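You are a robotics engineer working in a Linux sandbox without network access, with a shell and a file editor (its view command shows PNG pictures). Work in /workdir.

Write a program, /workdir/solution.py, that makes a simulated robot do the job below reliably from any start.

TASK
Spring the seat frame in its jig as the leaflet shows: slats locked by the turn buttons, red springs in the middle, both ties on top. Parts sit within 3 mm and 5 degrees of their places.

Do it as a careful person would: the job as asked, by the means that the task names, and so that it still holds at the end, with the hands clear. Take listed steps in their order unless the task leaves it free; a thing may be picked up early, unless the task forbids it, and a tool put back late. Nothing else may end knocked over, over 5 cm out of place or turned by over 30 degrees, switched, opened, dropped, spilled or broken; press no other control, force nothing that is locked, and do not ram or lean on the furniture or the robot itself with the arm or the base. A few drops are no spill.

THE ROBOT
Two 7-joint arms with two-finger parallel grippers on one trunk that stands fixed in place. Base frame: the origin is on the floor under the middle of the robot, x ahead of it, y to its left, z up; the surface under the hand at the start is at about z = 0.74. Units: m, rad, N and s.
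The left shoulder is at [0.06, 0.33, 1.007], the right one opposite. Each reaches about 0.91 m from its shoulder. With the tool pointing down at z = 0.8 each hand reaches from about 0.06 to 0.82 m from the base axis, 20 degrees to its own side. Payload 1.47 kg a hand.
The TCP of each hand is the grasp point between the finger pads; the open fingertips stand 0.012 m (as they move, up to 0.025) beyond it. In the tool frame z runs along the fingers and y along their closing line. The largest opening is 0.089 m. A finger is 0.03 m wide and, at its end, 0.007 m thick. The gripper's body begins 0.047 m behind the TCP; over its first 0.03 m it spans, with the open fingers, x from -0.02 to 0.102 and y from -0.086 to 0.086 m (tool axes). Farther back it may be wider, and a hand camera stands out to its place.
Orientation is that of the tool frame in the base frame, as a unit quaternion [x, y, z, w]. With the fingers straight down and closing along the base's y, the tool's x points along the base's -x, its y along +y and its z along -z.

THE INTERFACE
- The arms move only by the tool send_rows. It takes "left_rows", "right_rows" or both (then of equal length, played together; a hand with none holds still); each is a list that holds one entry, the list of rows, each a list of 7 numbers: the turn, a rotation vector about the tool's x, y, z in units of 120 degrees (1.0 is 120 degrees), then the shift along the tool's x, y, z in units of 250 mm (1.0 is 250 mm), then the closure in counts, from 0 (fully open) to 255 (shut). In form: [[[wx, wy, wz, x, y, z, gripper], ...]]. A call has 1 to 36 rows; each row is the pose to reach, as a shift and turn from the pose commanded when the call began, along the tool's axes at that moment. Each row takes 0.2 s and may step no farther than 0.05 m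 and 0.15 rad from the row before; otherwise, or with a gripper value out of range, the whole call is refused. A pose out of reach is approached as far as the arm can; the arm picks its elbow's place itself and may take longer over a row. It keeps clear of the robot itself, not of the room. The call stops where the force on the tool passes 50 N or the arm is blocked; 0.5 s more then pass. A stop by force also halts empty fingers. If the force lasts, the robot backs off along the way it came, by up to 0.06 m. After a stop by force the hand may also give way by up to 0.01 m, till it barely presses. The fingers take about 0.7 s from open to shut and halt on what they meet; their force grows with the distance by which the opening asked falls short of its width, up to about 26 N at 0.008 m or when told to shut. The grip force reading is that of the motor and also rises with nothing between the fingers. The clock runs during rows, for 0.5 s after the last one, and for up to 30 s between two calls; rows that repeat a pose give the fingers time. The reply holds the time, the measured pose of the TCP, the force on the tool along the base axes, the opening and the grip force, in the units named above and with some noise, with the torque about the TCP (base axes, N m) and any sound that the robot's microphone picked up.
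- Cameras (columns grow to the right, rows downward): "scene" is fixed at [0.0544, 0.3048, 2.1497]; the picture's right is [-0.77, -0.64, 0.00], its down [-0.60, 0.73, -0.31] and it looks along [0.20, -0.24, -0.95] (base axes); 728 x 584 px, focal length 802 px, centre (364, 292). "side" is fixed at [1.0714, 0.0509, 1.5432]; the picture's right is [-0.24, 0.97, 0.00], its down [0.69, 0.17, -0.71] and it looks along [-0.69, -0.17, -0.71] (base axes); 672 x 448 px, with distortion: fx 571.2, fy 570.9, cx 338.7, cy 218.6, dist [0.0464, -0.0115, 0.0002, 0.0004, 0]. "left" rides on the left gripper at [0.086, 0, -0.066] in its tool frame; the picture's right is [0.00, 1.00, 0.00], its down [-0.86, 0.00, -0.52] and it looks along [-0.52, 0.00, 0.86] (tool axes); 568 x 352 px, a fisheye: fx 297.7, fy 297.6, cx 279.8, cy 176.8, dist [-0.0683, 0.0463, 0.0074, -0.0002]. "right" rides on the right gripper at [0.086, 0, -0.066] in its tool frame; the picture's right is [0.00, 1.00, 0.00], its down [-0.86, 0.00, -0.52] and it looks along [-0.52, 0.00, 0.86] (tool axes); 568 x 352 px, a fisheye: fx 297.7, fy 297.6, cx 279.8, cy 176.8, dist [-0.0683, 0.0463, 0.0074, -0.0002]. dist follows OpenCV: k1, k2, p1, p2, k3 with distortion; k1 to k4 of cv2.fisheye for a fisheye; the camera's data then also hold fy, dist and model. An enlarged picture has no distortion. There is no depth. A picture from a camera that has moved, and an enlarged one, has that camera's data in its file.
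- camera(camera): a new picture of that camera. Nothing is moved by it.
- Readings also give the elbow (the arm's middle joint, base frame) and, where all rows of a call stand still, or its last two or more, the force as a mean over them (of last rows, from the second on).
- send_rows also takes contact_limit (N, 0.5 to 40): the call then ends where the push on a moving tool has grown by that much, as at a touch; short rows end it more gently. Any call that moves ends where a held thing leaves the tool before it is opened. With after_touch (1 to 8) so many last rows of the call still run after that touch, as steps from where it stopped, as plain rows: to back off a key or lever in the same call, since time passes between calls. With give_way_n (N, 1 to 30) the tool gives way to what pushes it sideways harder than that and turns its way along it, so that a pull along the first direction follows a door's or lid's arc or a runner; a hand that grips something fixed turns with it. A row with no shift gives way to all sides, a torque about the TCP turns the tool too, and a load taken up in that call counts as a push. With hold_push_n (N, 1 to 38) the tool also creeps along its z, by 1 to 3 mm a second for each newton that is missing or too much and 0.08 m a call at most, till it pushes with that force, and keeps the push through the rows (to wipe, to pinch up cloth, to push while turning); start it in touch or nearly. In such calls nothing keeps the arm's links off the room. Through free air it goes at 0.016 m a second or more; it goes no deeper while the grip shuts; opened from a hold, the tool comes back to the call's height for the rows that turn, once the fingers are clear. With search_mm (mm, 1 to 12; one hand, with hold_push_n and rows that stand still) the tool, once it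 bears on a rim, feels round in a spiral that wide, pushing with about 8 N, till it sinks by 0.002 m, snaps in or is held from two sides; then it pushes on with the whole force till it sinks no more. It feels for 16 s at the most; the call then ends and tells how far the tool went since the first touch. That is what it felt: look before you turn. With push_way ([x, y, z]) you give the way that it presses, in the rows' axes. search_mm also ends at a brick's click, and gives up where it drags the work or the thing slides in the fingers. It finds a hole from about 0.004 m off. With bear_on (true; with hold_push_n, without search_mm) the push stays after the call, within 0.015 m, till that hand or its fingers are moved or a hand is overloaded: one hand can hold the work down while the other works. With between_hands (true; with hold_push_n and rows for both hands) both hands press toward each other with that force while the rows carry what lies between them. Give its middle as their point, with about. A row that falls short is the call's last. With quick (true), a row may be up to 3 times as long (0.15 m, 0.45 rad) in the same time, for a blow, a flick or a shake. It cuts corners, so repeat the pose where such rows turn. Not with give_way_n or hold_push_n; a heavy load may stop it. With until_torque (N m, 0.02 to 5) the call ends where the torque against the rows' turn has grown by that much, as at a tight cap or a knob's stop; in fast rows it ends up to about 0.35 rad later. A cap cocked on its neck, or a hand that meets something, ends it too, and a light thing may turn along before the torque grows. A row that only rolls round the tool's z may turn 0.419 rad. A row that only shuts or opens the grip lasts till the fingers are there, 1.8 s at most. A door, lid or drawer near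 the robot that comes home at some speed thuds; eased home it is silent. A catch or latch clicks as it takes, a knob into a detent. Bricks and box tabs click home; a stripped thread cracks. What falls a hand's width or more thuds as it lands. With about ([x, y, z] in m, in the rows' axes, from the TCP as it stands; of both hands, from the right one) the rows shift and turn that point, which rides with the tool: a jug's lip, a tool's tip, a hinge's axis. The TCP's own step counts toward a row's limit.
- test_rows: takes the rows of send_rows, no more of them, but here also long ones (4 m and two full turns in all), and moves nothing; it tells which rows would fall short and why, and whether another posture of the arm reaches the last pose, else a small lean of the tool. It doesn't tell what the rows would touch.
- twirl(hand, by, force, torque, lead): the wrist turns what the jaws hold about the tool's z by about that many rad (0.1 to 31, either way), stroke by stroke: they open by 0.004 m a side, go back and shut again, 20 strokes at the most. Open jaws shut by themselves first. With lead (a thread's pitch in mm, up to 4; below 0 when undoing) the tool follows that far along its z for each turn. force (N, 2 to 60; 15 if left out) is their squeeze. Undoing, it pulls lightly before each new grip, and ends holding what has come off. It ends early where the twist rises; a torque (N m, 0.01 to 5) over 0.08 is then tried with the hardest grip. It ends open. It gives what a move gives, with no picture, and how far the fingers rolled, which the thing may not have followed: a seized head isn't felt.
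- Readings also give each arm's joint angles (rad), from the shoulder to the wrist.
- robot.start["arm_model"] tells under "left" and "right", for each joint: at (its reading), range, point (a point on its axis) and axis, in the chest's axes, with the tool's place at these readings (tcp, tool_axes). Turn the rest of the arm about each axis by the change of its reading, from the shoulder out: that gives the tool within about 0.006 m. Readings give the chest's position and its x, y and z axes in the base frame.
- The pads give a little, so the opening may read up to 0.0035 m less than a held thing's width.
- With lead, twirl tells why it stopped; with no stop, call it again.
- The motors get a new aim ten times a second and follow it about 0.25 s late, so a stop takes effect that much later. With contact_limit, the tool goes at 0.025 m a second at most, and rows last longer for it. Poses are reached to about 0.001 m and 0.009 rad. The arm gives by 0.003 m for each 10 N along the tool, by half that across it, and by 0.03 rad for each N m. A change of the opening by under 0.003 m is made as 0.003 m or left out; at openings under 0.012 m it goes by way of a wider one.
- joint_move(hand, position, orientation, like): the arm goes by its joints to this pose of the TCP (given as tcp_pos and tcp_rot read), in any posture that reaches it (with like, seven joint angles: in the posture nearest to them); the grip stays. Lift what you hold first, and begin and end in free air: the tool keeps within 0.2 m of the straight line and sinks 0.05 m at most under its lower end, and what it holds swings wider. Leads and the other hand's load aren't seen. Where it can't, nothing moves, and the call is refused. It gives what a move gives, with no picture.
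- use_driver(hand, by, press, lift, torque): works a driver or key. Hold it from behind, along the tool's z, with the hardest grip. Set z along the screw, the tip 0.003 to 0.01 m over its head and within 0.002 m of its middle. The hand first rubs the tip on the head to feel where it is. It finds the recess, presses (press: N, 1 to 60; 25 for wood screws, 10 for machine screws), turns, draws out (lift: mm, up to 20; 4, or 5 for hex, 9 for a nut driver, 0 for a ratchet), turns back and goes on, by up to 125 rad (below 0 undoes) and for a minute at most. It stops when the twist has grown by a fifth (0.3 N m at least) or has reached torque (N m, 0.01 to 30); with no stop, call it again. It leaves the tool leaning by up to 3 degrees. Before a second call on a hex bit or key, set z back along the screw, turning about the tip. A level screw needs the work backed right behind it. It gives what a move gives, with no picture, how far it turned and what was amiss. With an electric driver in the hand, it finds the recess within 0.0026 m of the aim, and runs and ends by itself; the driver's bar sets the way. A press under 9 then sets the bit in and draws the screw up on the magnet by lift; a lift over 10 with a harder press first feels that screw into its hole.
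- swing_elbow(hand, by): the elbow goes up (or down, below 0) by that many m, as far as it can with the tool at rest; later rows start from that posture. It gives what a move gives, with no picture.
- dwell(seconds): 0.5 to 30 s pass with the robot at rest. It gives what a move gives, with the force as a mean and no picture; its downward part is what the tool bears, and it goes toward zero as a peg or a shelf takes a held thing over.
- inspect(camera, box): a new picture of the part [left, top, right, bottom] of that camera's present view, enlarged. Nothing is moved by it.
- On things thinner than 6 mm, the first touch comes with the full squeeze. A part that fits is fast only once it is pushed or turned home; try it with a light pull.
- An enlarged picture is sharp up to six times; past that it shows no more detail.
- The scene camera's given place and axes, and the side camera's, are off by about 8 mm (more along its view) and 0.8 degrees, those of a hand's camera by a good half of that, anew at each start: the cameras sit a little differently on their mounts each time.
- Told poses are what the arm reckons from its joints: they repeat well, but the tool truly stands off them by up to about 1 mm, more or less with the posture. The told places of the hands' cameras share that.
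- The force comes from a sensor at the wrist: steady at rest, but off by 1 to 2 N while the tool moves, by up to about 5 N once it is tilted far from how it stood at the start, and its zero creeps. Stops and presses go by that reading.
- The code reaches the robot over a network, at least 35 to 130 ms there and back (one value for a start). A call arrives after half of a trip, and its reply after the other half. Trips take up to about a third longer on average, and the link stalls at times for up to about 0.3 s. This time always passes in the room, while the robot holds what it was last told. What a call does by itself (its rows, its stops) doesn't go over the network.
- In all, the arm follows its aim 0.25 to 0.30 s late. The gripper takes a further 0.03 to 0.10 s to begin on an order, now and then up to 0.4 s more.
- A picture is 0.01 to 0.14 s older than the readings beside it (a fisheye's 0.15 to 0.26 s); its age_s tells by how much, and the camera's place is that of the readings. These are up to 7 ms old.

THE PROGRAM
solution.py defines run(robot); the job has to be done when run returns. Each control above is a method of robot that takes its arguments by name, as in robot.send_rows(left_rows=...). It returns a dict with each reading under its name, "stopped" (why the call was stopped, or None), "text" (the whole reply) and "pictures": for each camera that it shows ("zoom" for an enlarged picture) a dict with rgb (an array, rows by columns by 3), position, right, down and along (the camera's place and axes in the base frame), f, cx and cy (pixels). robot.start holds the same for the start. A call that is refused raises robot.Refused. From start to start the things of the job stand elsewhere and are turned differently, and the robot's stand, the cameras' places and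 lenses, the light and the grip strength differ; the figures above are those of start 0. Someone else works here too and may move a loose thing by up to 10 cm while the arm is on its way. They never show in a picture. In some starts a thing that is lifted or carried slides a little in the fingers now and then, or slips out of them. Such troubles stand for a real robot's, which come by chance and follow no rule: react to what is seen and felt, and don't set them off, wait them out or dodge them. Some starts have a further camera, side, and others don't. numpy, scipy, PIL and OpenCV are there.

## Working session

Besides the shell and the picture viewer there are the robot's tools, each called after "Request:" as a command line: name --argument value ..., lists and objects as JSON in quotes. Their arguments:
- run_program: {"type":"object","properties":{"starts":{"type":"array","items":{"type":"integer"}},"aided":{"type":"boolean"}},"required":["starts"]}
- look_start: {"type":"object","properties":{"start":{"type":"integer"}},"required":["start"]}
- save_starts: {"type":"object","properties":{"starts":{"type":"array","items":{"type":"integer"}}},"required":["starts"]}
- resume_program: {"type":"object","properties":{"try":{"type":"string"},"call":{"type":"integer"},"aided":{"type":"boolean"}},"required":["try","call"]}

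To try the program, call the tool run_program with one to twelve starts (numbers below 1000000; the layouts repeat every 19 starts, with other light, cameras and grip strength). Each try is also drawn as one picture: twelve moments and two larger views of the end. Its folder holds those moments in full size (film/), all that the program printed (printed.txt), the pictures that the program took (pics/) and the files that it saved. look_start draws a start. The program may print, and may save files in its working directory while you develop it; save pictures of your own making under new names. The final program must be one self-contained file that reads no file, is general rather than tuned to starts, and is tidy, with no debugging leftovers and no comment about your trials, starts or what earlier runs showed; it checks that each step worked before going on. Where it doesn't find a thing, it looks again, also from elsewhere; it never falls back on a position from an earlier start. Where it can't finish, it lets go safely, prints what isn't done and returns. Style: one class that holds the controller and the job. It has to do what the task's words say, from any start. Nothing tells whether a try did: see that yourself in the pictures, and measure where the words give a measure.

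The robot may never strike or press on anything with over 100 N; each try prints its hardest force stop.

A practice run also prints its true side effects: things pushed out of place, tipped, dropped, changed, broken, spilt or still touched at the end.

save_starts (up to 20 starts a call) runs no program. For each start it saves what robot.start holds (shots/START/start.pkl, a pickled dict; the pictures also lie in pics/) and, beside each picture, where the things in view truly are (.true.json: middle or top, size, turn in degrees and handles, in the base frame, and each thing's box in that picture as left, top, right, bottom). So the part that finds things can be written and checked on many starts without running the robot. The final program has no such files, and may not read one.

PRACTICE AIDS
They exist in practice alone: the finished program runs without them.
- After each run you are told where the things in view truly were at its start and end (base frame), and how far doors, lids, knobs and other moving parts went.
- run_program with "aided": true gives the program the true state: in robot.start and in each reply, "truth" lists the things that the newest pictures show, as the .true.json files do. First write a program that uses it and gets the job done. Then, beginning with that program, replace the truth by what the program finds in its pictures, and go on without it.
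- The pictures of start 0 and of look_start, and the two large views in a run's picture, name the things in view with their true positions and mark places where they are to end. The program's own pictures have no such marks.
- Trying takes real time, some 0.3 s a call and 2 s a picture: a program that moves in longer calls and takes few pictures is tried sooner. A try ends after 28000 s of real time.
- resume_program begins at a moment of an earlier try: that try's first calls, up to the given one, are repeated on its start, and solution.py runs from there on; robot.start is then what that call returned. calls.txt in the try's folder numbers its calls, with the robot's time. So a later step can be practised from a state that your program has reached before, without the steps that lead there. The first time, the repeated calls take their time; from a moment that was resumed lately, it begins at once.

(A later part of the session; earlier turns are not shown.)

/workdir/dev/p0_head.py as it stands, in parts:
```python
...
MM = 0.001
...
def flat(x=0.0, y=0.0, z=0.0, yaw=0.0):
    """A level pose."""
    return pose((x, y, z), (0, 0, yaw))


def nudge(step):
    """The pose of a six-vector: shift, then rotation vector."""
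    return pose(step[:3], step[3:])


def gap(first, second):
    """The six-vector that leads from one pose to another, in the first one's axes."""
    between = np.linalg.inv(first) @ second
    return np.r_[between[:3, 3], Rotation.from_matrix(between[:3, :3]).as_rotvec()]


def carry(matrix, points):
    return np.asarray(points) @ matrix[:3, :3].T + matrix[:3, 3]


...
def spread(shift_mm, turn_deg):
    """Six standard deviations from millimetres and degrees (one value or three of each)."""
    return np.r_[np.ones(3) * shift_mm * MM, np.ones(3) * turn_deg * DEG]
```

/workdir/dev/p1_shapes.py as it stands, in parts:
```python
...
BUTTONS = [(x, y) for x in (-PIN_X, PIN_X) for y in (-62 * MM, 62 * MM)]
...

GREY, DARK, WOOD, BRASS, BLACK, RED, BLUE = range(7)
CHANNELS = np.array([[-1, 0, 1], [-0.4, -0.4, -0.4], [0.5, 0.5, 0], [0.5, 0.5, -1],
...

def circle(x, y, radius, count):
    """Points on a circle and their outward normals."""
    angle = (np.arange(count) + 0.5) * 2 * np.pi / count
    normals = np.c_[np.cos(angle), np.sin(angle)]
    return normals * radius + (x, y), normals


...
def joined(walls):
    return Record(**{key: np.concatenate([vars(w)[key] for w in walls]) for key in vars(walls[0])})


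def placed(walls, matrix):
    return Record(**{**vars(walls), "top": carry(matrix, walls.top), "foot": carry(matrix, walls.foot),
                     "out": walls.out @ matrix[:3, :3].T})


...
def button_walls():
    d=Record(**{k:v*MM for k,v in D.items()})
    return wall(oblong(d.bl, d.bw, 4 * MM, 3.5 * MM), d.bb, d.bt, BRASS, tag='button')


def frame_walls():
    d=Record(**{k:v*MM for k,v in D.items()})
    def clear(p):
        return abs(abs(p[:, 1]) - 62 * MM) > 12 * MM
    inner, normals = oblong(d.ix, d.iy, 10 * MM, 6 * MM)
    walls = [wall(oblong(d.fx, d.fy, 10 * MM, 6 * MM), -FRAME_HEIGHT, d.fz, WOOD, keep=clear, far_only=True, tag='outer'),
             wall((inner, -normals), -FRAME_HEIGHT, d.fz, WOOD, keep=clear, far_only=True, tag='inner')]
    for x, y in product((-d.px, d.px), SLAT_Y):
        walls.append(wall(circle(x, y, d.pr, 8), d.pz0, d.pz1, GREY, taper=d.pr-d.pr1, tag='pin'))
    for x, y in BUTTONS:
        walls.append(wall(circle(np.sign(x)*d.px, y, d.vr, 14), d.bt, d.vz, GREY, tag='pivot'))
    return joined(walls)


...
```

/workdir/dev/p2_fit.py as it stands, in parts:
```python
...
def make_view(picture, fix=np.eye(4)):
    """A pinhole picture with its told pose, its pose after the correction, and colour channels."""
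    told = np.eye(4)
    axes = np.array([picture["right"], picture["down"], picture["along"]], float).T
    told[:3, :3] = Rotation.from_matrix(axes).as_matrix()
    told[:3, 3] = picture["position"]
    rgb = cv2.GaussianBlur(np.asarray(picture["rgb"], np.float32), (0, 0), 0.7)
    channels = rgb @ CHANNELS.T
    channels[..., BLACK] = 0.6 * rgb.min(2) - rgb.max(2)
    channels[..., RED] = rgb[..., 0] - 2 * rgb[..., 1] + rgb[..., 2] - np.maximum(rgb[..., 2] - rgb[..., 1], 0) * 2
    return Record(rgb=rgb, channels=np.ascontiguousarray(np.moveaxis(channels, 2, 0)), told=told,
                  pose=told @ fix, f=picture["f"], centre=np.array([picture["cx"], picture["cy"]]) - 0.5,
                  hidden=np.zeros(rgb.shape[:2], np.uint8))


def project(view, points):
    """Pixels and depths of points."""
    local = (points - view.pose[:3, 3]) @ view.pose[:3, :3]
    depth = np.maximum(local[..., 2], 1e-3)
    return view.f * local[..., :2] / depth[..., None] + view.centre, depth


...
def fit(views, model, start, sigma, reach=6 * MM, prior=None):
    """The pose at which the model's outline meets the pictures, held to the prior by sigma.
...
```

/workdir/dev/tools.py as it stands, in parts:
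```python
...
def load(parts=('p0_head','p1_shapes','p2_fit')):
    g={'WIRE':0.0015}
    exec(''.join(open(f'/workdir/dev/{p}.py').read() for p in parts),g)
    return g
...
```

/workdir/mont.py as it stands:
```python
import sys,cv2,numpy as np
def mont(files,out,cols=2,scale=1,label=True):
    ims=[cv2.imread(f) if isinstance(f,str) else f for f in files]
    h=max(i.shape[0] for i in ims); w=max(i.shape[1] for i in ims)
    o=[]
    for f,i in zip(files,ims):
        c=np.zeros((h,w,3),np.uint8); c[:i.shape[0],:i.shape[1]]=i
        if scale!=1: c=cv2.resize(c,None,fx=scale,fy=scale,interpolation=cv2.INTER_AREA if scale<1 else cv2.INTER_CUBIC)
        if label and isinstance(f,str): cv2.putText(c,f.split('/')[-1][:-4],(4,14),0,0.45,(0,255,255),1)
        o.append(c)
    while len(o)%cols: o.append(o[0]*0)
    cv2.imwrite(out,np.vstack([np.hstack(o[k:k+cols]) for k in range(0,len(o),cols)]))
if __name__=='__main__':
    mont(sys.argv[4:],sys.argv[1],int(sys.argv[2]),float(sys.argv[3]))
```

```bash
cd /workdir; head -62 runs/009_start0/printed.txt | cut -c1-190
```

```text
park left [-1.072, -0.532, -0.038, 2.211, -0.017, 1.463, -1.101] None
park right [-1.068, -0.532, -0.042, 2.211, -0.017, 1.459, -1.103] None
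slat grip w 0.0281 26.1 F [0.0, 0.2, 0.0] None
over r z 0.8188 err [-0.4  0.1 -0.2 -2.   0.   0. ] F [0.1, 0.2, -1.8] M 0.01 w 0.0281 j7 -2.601  
seat 0.8026 r z 0.8027 err [ 0.2 -0.6 -3.1 -2.   2.   0. ] F [-0.1, 0.5, -1.6] M 0.03 w 0.0281 j7 -2.557 stopped in row 10 (right hand) 
slat grip w 0.0281 26.2 F [0.3, 0.1, 0.0] None
None r z 0.8649 err [ 3.500e+00 -1.799e+02  1.000e-01  0.000e+00 -2.000e+00 -6.000e+00] F [-0.1, -0.2, 0.2] M 0.01 w 0.0 j7 2.492 stopped in row 4 (right hand): 
over r z 0.8178 err [-0.2 -0.6  0.8  0.  -2.   4. ] F [0.1, 0.2, 0.1] M 0.02 w 0.0 j7 2.875  
seat 0.8026 r z 0.8003 err [-0.1 -0.1 -0.7  2.  -2.   4. ] F [-0.2, 0.1, 0.3] M 0.01 w 0.0 j7 2.862  
slat grip w 0.0281 25.5 F [-1.0, 0.0, 2.2] None
over r z 0.8184 err [ 0.  -0.1  0.2  8.   2.   0. ] F [0.2, 0.2, -2.0] M 0.02 w 0.0281 j7 -2.37  
seat 0.8026 r z 0.803 err [ 0.2  0.2 -3.4  2.  -2.  -2. ] F [0.1, 0.2, -0.9] M 0.04 w 0.0281 j7 -2.354 stopped in row 10 (right hand) 
park right [-1.065, -0.529, -0.042, 2.208, -0.019, 1.464, -1.103] None
slat grip w 0.0281 25.9 F [0.1, 0.7, 0.0] None
None l z 0.8658 err [ 1.1 -0.3 -0.8 -0.  -2.8 -0. ] F [-0.1, 0.8, 0.4] M 0.01 w 0.0 j7 -1.283 stopped in row 5 (left hand):  
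over l z 0.819 err [-0.1 -0.4 -0.4 -2.  -2.   2. ] F [-0.6, 0.6, 0.1] M 0.02 w 0.0 j7 -0.024  
seat 0.8026 l z 0.7994 err [-0.3  0.   0.2 -0.  -2.   2. ] F [-0.2, 0.3, 0.2] M 0.01 w 0.0 j7 -0.037  
park left [-1.072, -0.532, -0.035, 2.211, -0.019, 1.463, -1.103] None
b down r z 0.8124 err [-0.2 -0.8  0.6 -4.   0.  -6. ] F [0.3, 0.0, 0.2] M 0.03 w 0.0245 j7 -2.208  
b grip w 0.0101 26.1 F [0.2, 0.5, 0.5] None
b 45 r z 0.8125 err [-0.4 -0.1  0.5  3.7 -1.5  0.5] F [-0.1, -2.4, 0.2] M -0.02 w 0.0101 j7 -1.436  
b 90 r z 0.8129 err [ 0.7  0.2  0.1  0.  -2.8  2.8] F [-0.4, -0.2, -1.7] M 0.05 w 0.0101 j7 -0.675  
[('front left', 90.0)]
b down r z 0.813 err [ 0.2  0.2  0.   4.  -4.   6. ] F [0.0, 0.1, 0.1] M 0.02 w 0.0248 j7 -2.349  
b grip w 0.0101 26.7 F [0.0, 0.9, 0.0] None
b 45 r z 0.8133 err [-0.9 -0.4 -0.3  0.3 -4.5 -5.8] F [0.8, -2.4, 1.9] M 0.11 w 0.0101 j7 -1.642  
b 90 r z 0.8133 err [-1.1  0.2 -0.3  5.7 -2.8 -1.4] F [0.1, -4.3, 2.6] M 0.09 w 0.0101 j7 -0.923  
[('back left ', 89.7)]
b down r z 0.8131 err [ 0.  -0.1 -0.1  2.   0.   2. ] F [0.1, 0.2, 0.1] M 0.02 w 0.0248 j7 -2.616  
b grip w 0.0101 25.6 F [0.4, 0.4, 0.3] None
b 45 r z 0.8133 err [-0.4 -0.5 -0.3  1.1 -2.6  2.3] F [0.0, -0.1, 0.0] M 0.06 w 0.0101 j7 -1.834  
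b 90 r z 0.8132 err [-0.7 -0.5 -0.2  2.8 -2.8 -2.8] F [0.0, -3.3, 0.7] M 0.11 w 0.0101 j7 -1.056  
[('front righ', 89.8)]
b down r z 0.8127 err [ 0.4 -0.4  0.3 -4.   0.   2. ] F [0.0, -0.1, -0.2] M 0.02 w 0.0248 j7 -2.709  
b grip w 0.0101 26.0 F [-0.1, -0.5, 0.1] None
b 45 r z 0.8126 err [-0.1 -0.6  0.4 -0.8 -1.8  3.1] F [-2.2, -1.3, 0.8] M 0.11 w 0.0101 j7 -1.965  
b 90 r z 0.8126 err [-0.1  0.   0.4  5.7 -2.8 -5.7] F [-2.2, -1.8, -0.2] M 0.1 w 0.0101 j7 -1.234  
[('back right', 89.8), ('back left ', 89.7)]
park right [-1.072, -0.529, -0.035, 2.206, -0.019, 1.464, -1.101] None
red grip w 0.0515 25.4 F [0.3, 0.2, 0.0] None
over l z 0.8871 err [ 0.4 -0.7 -0.6  5.7 -2.8 -2.8] F [-0.3, 0.4, -0.6] M 0.02 w 0.0515 j7 -0.628  
seat 0.8705 l z 0.8671 err [ 0.   0.2  0.4  4.2 -1.4 -2.8] F [0.2, 0.9, -0.4] M 0.01 w 0.0515 j7 -0.621  
red grip w 0.0504 25.5 F [0.2, 0.4, -0.2] None
over l z 0.8865 err [-0.2 -0.6  0.  -4.2 -1.4 -2.8] F [0.0, 0.7, -0.7] M 0.01 w 0.0504 j7 -0.499  
seat 0.8705 l z 0.8672 err [ 0.2  0.3  0.3 -4.2 -1.4 -2.8] F [-0.2, 0.5, -0.6] M 0.02 w 0.0504 j7 -0.485  
red grip w 0.05 26.0 F [-0.2, 0.7, -0.2] None
over l z 0.8865 err [ 0.   0.1  0.  -0.  -2.8 -0. ] F [0.1, 0.6, -0.6] M 0.02 w 0.05 j7 -0.677  
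seat 0.8705 l z 0.8757 err [-0.4  0.1 -8.2 -7.1 -4.2 -2.8] F [0.1, 0.5, -0.2] M 0.02 w 0.05 j7 -0.67 stopped in row 8 (left hand):  
red grip w 0.0518 25.3 F [-0.2, 0.6, 0.3] None
over l z 0.8881 err [ 0.2 -0.6 -1.6  1.4 -4.2  2.8] F [-0.1, 0.0, -0.4] M 0.03 w 0.0518 j7 -0.571  
seat 0.8705 l z 0.8707 err [ 0.   0.6 -3.2 -4.2  1.4 -7.1] F [0.2, 0.7, 0.2] M 0.01 w 0.0518 j7 -0.553 stopped in row 11 (left hand): 
park left [-1.065, -0.534, -0.045, 2.211, -0.017, 1.463, -1.105] None
blue grip w 0.0518 25.3 F [-0.1, 0.3, 2.4] None
over r z 0.886 err [ 0.4 -0.3  0.5  2.8 -0.   2.8] F [0.0, 0.1, -0.5] M 0.0 w 0.0518 j7 1.969  
seat 0.8705 r z 0.8718 err [-0.4 -0.4 -4.3  4.2  1.4 -5.7] F [-0.5, 0.1, 1.0] M 0.0 w 0.0518 j7 1.991 stopped in row 10 (right hand) 
park right [-1.065, -0.531, -0.042, 2.21, -0.021, 1.463, -1.098] None
blue grip w 0.0518 26.2 F [-0.1, 0.4, 0.0] None
over l z 0.8873 err [-0.6  0.1 -0.8  5.7 -0.   1.4] F [0.2, 0.6, -0.4] M 0.02 w 0.0518 j7 -0.44  
seat 0.8705 l z 0.8714 err [ 1.2 -0.3 -3.9 -0.  -8.5 -7.1] F [0.5, 0.7, 0.7] M 0.03 w 0.0518 j7 -0.428 stopped in row 10 (left hand): 
blue grip w 0.0518 26.2 F [0.2, 0.6, -0.4] None
None l z 0.9433 err [ 1.3 -0.8 16.7  2.  -8.   0. ] F [-0.1, 0.3, -0.1] M 0.03 w 0.0119 j7 -2.637 stopped in row 7 (left hand):  
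over l z 0.8862 err [-0.4  0.3  0.3  0.   2.8  1.4] F [0.3, 0.2, -0.3] M 0.0 w 0.0 j7 -0.803  
```

View /workdir/runs/009_start0/film.png

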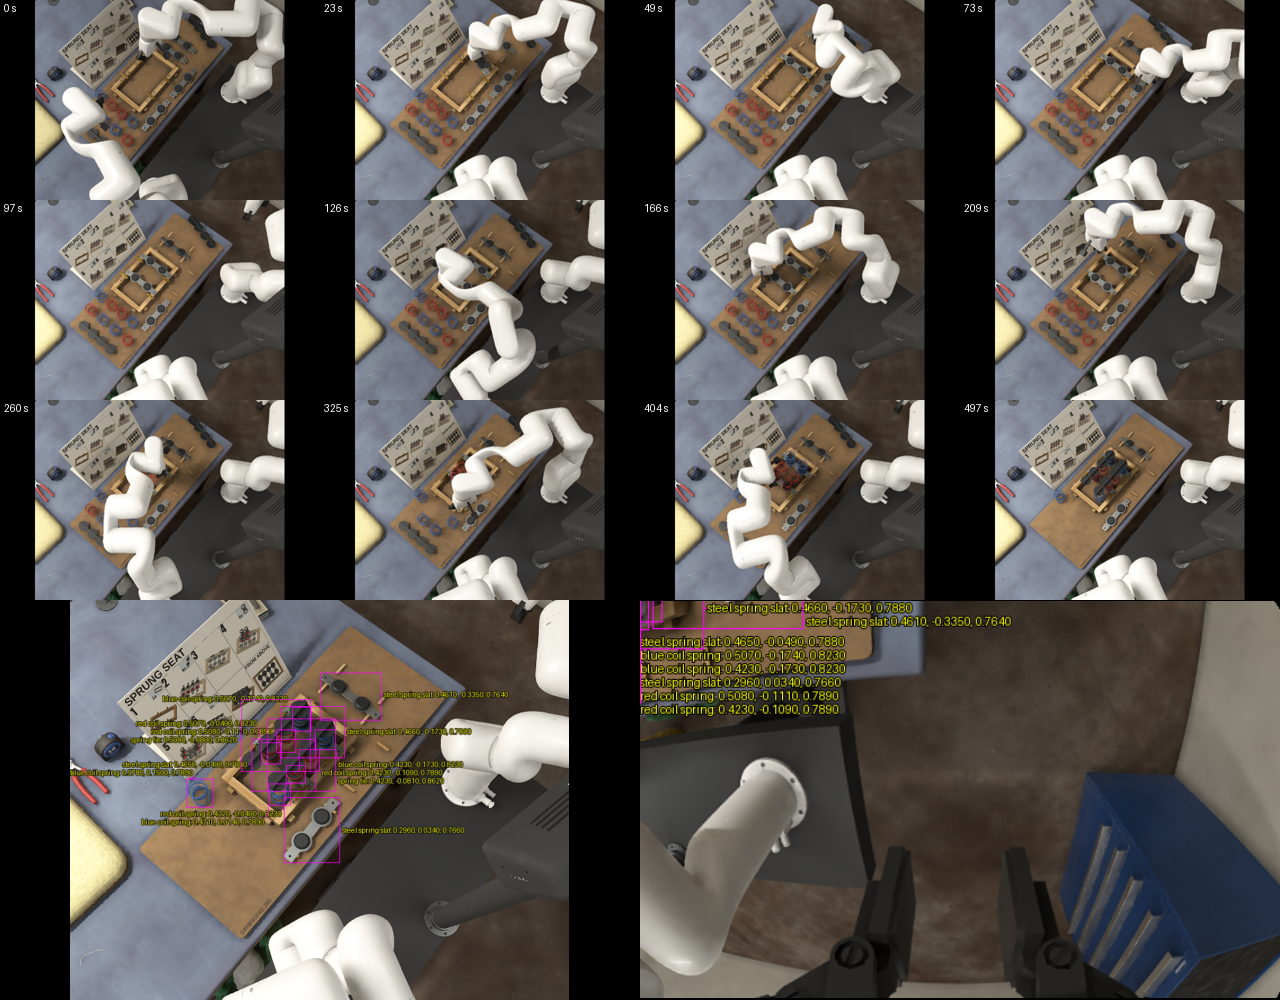

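```bash
cd /workdir; python3 - <<'E'
import pickle,cv2
from mont import mont
P=pickle.load(open('runs/009_start0/shots.pkl','rb'))
print([(i,p['tag']) for i,p in enumerate(P)])
ix=lambda t:[i for i,p in enumerate(P) if p['tag']==t]
sel=[ix('slat done')[2],ix('button done')[1],ix('red hover')[0],ix('red over')[2],ix('red done')[3],ix('blue over')[1],ix('tie over')[0],ix('tie over')[1],ix('tie done')[1]]
mont([P[i]['rgb'][:,:,::-1].copy() for i in sel],'v/a.png',3,0.85)
mont([P[i]['rgb'][:,:,::-1].copy() for i in (ix('survey2')[1],ix('survey3')[1])],'v/b.png',2,1)
E
grep -h -i -m3 "left the\|leaves\|slip" runs/009_start0/calls.txt | cut -c1-300; sed -n 20,24p runs/009_start0/calls.txt | cut -c1-300
```

```text
[(0, 'survey0'), (1, 'survey0'), (2, 'survey0'), (3, 'slat hover'), (4, 'slat over'), (5, 'slat done'), (6, 'slat hover'), (7, 'slat over'), (8, 'slat done'), (9, 'slat hover'), (10, 'slat over'), (11, 'slat done'), (12, 'slat hover'), (13, 'slat over'), (14, 'slat done'), (15, 'button'), (16, 'button done'), (17, 'button'), (18, 'button done'), (19, 'button'), (20, 'button done'), (21, 'button'), (22, 'button done'), (23, 'survey1'), (24, 'survey1'), (25, 'survey1'), (26, 'red hover'), (27, 'red over'), (28, 'red done'), (29, 'red hover'), (30, 'red over'), (31, 'red done'), (32, 'red hover'), (33, 'red over'), (34, 'red done'), (35, 'red hover'), (36, 'red over'), (37, 'red done'), (38, 'blue hover'), (39, 'blue over'), (40, 'blue done'), (41, 'blue hover'), (42, 'blue over'), (43, 'blue done'), (44, 'blue hover'), (45, 'blue over'), (46, 'blue done'), (47, 'blue hover'), (48, 'blue over'), (49, 'blue done'), (50, 'survey2'), (51, 'survey2'), (52, 'survey2'), (53, 'tie hover'), (54, 'tie over'), (55, 'tie done'), (56, 'tie hover'), (57, 'tie over'), (58, 'tie done'),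 (59, 'survey3'), (60, 'survey3'), (61, 'survey3')]
20 31.4 s inspect
21 32.6 s send_rows
22 38.1 s send_rows
23 43.5 s send_rows
24 45.0 s send_rows
```

View /workdir/v/a.png

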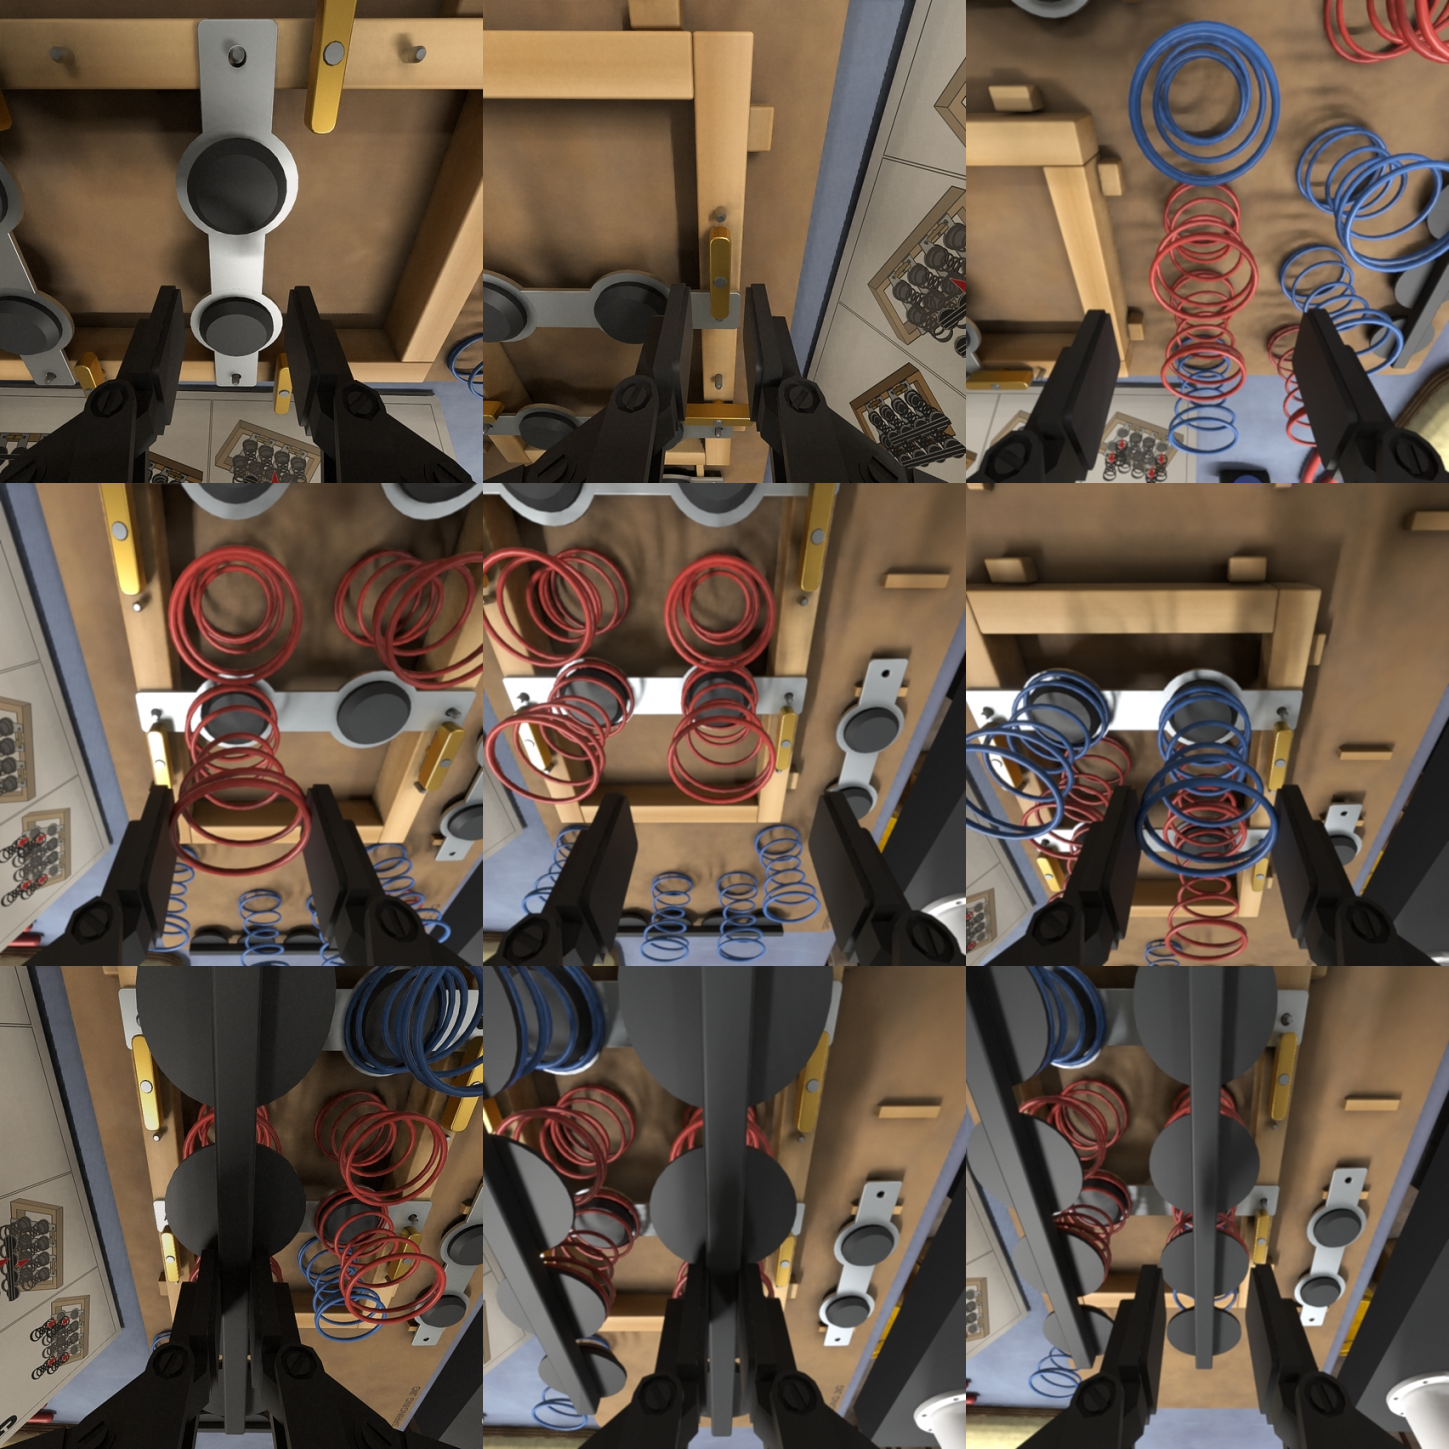

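View /workdir/v/b.png

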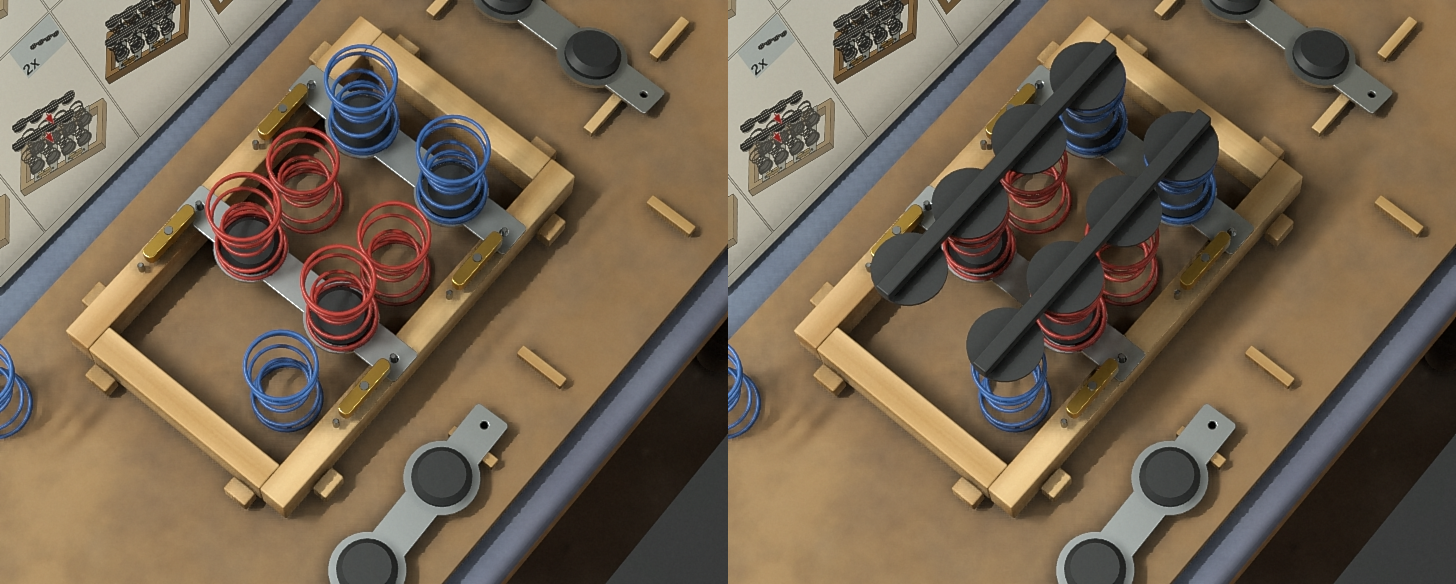

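```bash
cd /workdir; python3 - <<'E'
import pickle,cv2
from mont import mont
mont([cv2.resize(pickle.load(open(f'shots/{i}/start.pkl','rb'))['pictures']['scene']['rgb'][:,:,::-1],(300,240),interpolation=cv2.INTER_AREA) for i in range(19)],'v/a.png',5,1)
E
```

```text
(no output)
```

View /workdir/v/a.png

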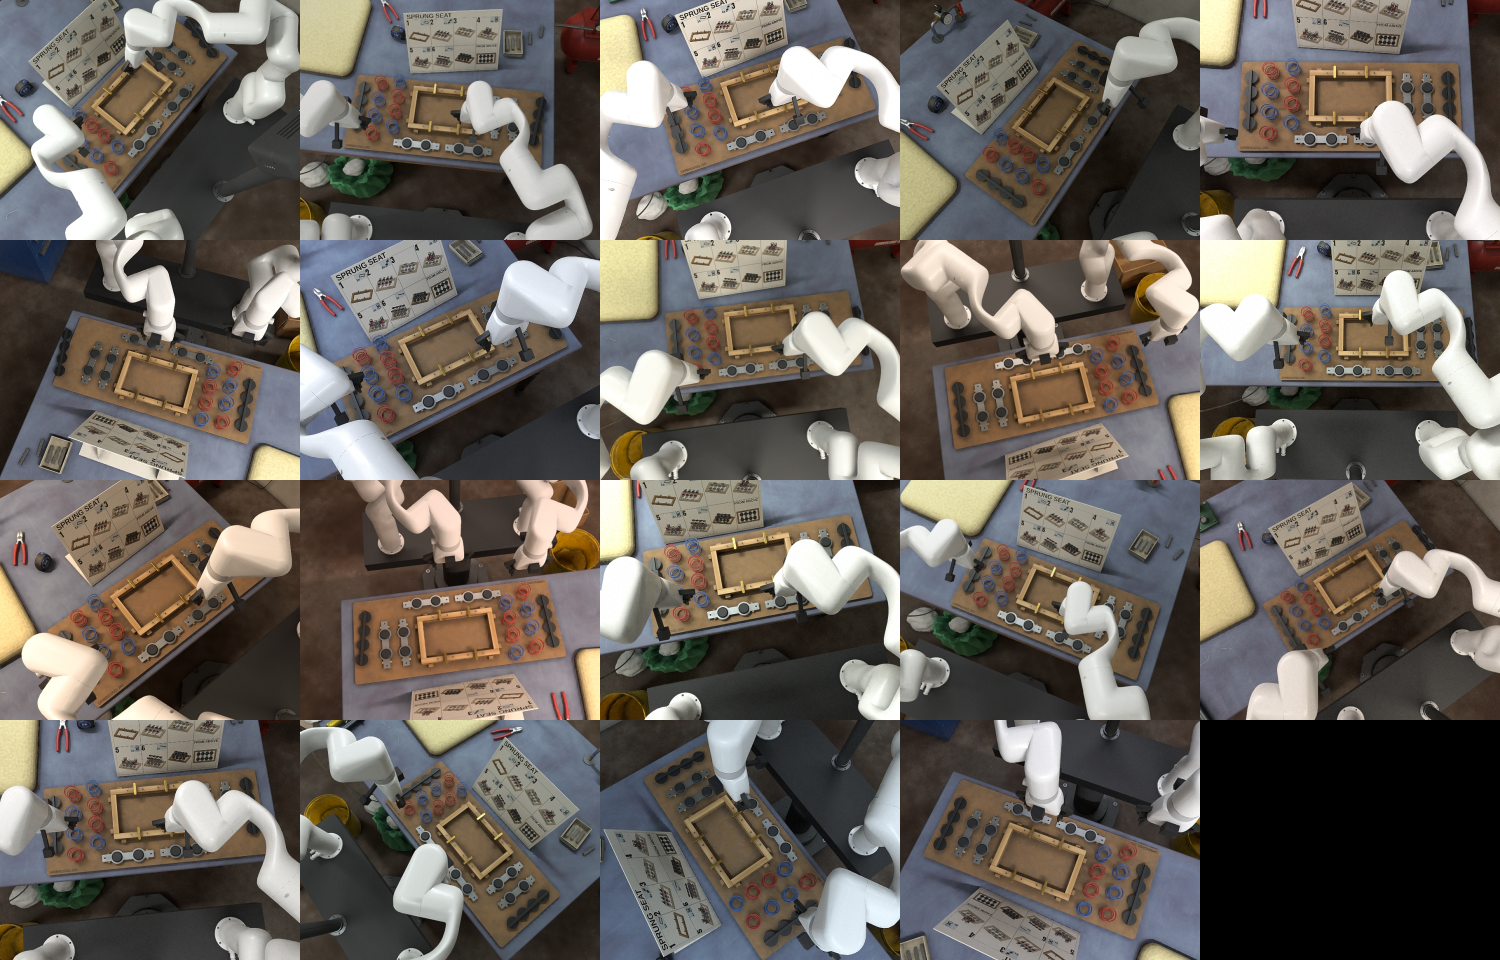

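```bash
cd /workdir; python3 - <<'E'
import re
s=open('dev/p1_shapes.py').read()
a=s.index('GREY, DARK'); b=s.index('def circle')
s=s[:a]+'''STEEL, DARK, WOOD, BRASS, PIVOT, BLACK, RED, BLUE = range(8)
WIRE = 1.5 * MM


'''+s[b:]
s=s.replace("d.vz, GREY","d.vz, PIVOT").replace('GREY','STEEL')
open('dev/p1_shapes.py','w').write(s)
s=open('dev/p2_fit.py').read()
a=s.index('    channels = rgb @'); b=s.index('def project')
s=s[:a]+'''    red, green, blue = cv2.split(rgb)
    low, high = cv2.min(cv2.min(red, green), blue), cv2.max(cv2.max(red, green), blue)
    brass = 0.5 * (red + green) - 1.5 * blue
    channels = [1.5 * low - high, -0.4 * (red + green + blue), 0.5 * (red + green), brass, -brass,
                0.6 * low - high, red - 2 * green + np.minimum(blue, green) - 2 * np.maximum(blue - green, 0),
                blue - red]
    return Record(rgb=rgb, channels=channels, told=told, pose=told @ fix, f=picture["f"],
                  centre=np.array([picture["cx"], picture["cy"]]) - 0.5, hidden=np.zeros(red.shape, np.uint8))


def hide(view, points, margin):
    """Marks the convex hull of these points as out of sight."""
    hull = cv2.convexHull(np.clip(project(view, points)[0], -9999, 9999).astype(np.int32))
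    cv2.fillConvexPoly(view.hidden, hull, 1)
    cv2.polylines(view.hidden, [hull], True, 1, 2 * margin)


'''+s[b:]
open('dev/p2_fit.py','w').write(s)
E
cat > dev/p3_hand.py <<'E'

# ---------------------------------------------------------------- the hands

SIDE = {"left": 1, "right": -1}
WIDEST = 0.0889


def tip_length(opening):
    """How far the fingertips stand beyond the TCP."""
    return np.interp(opening / MM, [0, 19, 30, 40, 54, 68, 89], [24.1, 24.8, 24.5, 23.8, 21.9, 18.7, 11.9]) * MM


def finger_sections(opening, side):
    """Corners of cross-sections of a finger, from its tip to the gripper's body, in tool axes."""
    tip, inner = tip_length(opening) / MM, opening / 2 / MM
    sections = [(12, inner, inner + 7, tip), (12, inner, inner + 14, tip - 22), (15, inner, inner + 24, tip - 44),
                (20, 12, max(inner + 44, 66), -47)]
    return [np.array([(x, side * y, z) for x in (-half, half) for y in (near, far)]) * MM
            for half, near, far, z in sections]


def hide_hand(view, tcp, opening, margin):
    for side in (-1, 1):
        sections = finger_sections(opening, side)
        for lower, upper in zip(sections, sections[1:]):
            hide(view, carry(tcp, np.r_[lower, upper]), margin)
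    view.hidden[int(0.92 * len(view.hidden)):] = 1


def calibrate(sightings, guess):
    """The hand camera's mounting error and the frame's pose that explain these sightings of it."""
    mount_sigma, play = spread(6, 0.5), np.diag(spread(0.6, 0.2) ** 2)
    level_sigma = spread((50, 50, 0.7), (0.05, 0.05, 10))
    weights = [np.linalg.inv(np.linalg.cholesky(np.linalg.inv(found.information + np.eye(6)) + play))
               for _, found in sightings]

    def misfit(values):
        fix, frame = nudge(values[:6]), guess @ nudge(values[6:])
        terms = [values[:6] / mount_sigma, values[6:] / level_sigma]
        for (view, found), weight in zip(sightings, weights):
            terms.append(weight @ gap(view.told @ fix @ np.linalg.inv(view.pose) @ found.pose, frame))
        return np.concatenate(terms)

    answer = least_squares(misfit, np.zeros(12), x_scale=MM, loss="soft_l1", f_scale=2)
    return nudge(answer.x[:6]), guess @ nudge(answer.x[6:]), abs(answer.fun[12:]).max()
E
cat > dev/tools.py <<'E'
import pickle,numpy as np,cv2,sys,glob,importlib,time
sys.path.insert(0,'/workdir')
from mont import mont
np.set_printoptions(suppress=True,linewidth=200,precision=2)
def load(parts=('p0_head','p1_shapes','p2_fit','p3_hand')):
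    g={}
    exec(''.join(open(f'/workdir/dev/{p}.py').read() for p in parts),g)
    return g
def tcp_of(g,p):
    r=p['reading']; h=p['cam']; m=g['pose'](r[h+'_tcp_pos']); m[:3,:3]=g['Rotation'].from_quat(r[h+'_tcp_rot']).as_matrix(); return m
def hview(g,p,fix=np.eye(4),margin=6):
    v=g['make_view'](p,fix)
    if p['cam'] in('left','right'): g['hide_hand'](v,tcp_of(g,p),p['reading'][p['cam']+'_grip_width'],margin)
    return v
def draw(g,view,items,scale=1.3,gain=1.2):
    im=cv2.resize(np.clip(view.rgb[:,:,::-1]*gain,0,255).astype(np.uint8),None,fx=scale,fy=scale,interpolation=cv2.INTER_CUBIC)
    m=cv2.resize(view.hidden,None,fx=scale,fy=scale)>0
    im[m]=np.clip(im[m].astype(int)+[40,0,40],0,255)
    for model,T in items:
        p=g['probe'](view,model,T,0.0012)
        if p is None: continue
        ok=(abs(p.miss)<np.maximum(0.0006,p.pixel))&(p.strength>7)
        for q,o in zip(p.pixels,ok):
            cv2.circle(im,tuple(int(round(x)) for x in ((q+.5)*scale-.5)*16),18,(0,255,0) if o else (255,0,255),-1,cv2.LINE_AA,4)
    return im
STARTS=(0,1,3,5,7,8,9,10,14,17); BADLEFT=(3,8,10,17)
E
cat > dev/m3.py <<'E'
from tools import *
g=load(); globals().update(g)
FR=joined([frame_walls()]+[placed(button_walls(),flat(x,y)) for x,y in BUTTONS])
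out={}
for s in STARTS:
    P=pickle.load(open(f'runs/008_start{s}/shots.pkl','rb')); T0=flat(*P[0]['F'],0.782)
    for h,ks in (('right',range(4,8)),('left',range(12,16))):
        if h=='left' and s in BADLEFT: continue
        fix,T=np.eye(4),T0
        for it in range(2):
            S=[]
            for k in ks:
                v=hview(g,P[k],fix,20 if it==0 else 6); S.append((v,fit([v],FR,T,spread(6,1),12*MM if it==0 else 3*MM)))
            fix,T,w=calibrate(S,T0)
        out[s,h]=fix,T
        print(s,h,np.array([f.match for _,f in S]),gap(np.eye(4),fix)*1e3,gap(T0,T)*1e3,round(w,1))
pickle.dump(out,open('dev/cal.pkl','wb'))
P=pickle.load(open(f'runs/008_start9/shots.pkl','rb'))
mont([draw(g,hview(g,P[k],out[9,h][0]),[(FR,out[9,h][1])],0.9) for k,h in ((4,'right'),(5,'right'),(7,'right'),(8,'right'),(11,'right'),(17,'left'))],'v/a.png',3)
E
python3 dev/m3.py
```

```text
0 right [0.69 0.69 0.69 0.6 ] [-0.23 -0.46 -0.74  8.36 -6.43 -1.6 ] [-1.69 -0.74 -0.47 -0.24  0.07  1.86] 1.3
0 left [0.66 0.56 0.68 0.6 ] [-2.46 -6.14  6.12 -5.62 -0.34  4.47] [ 0.38  0.04 -0.09  0.29 -0.25 -0.73] 1.5
1 right [0.69 0.73 0.69 0.56] [ 0.39  0.44 -9.78 -7.    2.71  2.07] [-1.54  1.34 -0.66 -0.37  0.23  0.18] 2.4
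1 left [0.65 0.59 0.67 0.58] [ 1.2   0.84  3.39  3.55  0.51 -3.88] [-1.77 -1.45 -0.31  0.51  0.23  0.47] 1.4
3 right [0.67 0.71 0.72 0.62] [ 4.57 -3.3   3.43 -8.99  3.17 -3.25] [-0.48 -0.23 -0.19 -0.1  -0.27 -0.48] 1.7
5 right [0.68 0.69 0.7  0.62] [-2.42  0.68  3.9   6.37 -3.08 -1.24] [-1.23  0.51 -0.18 -0.13 -0.25 -0.01] 1.1
5 left [0.71 0.63 0.71 0.59] [-4.87 -0.42  0.69  0.19 -4.5   3.43] [ 0.14 -2.17 -0.05  0.09 -0.12  4.63] 1.4
7 right [0.67 0.65 0.68 0.64] [ 1.84 -4.64  0.42  4.33  3.15  0.36] [ 0.1  -1.67 -0.13 -0.27 -0.28 -2.42] 1.3
7 left [0.65 0.62 0.64 0.6 ] [ 4.23 -0.46 10.54  1.87  0.53  5.16] [ 0.5   0.33 -0.23  0.19 -0.18 -6.75] 1.7
8 right [0.69 0.63 0.66 0.59] [-0.01  2.99 -3.31 -4.02 -1.47 -3.66] [-0.64 -0.6  -0.36 -0.   -0.22  3.89] 1.1
9 right [0.65 0.68 0.61 0.6 ] [-0.5   5.02  6.42 -1.32 -2.09  1.32] [-2.05  0.09  0.01 -0.15 -0.16  1.54] 1.5
9 left [0.65 0.61 0.65 0.58] [ 2.63  0.18 -3.66 -0.15  1.91  2.71] [ 0.56 -0.74 -0.41  0.46 -0.26  2.22] 1.6
10 right [0.68 0.72 0.71 0.58] [ 0.31  0.65 -2.67  1.59  1.2   1.68] [-0.95  0.45 -0.16  0.04 -0.06  4.4 ] 1.6
14 right [0.68 0.7  0.67 0.62] [-0.9   1.24  2.62 -5.43  2.08  2.38] [ 0.72 -1.33 -0.33 -0.34 -0.05 -2.7 ] 1.1
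14 left [0.67 0.57 0.67 0.6 ] [ 3.02  0.04 -5.69 -5.15  5.97 -2.82] [-0.7   0.98 -0.21  0.01  0.25  0.42] 1.7
17 right [0.7  0.68 0.66 0.57] [-1.5  -0.87 -8.77 -1.2  -3.37 -6.31] [-1.25  0.56 -0.43  0.03 -0.29  5.8 ] 1.5
```

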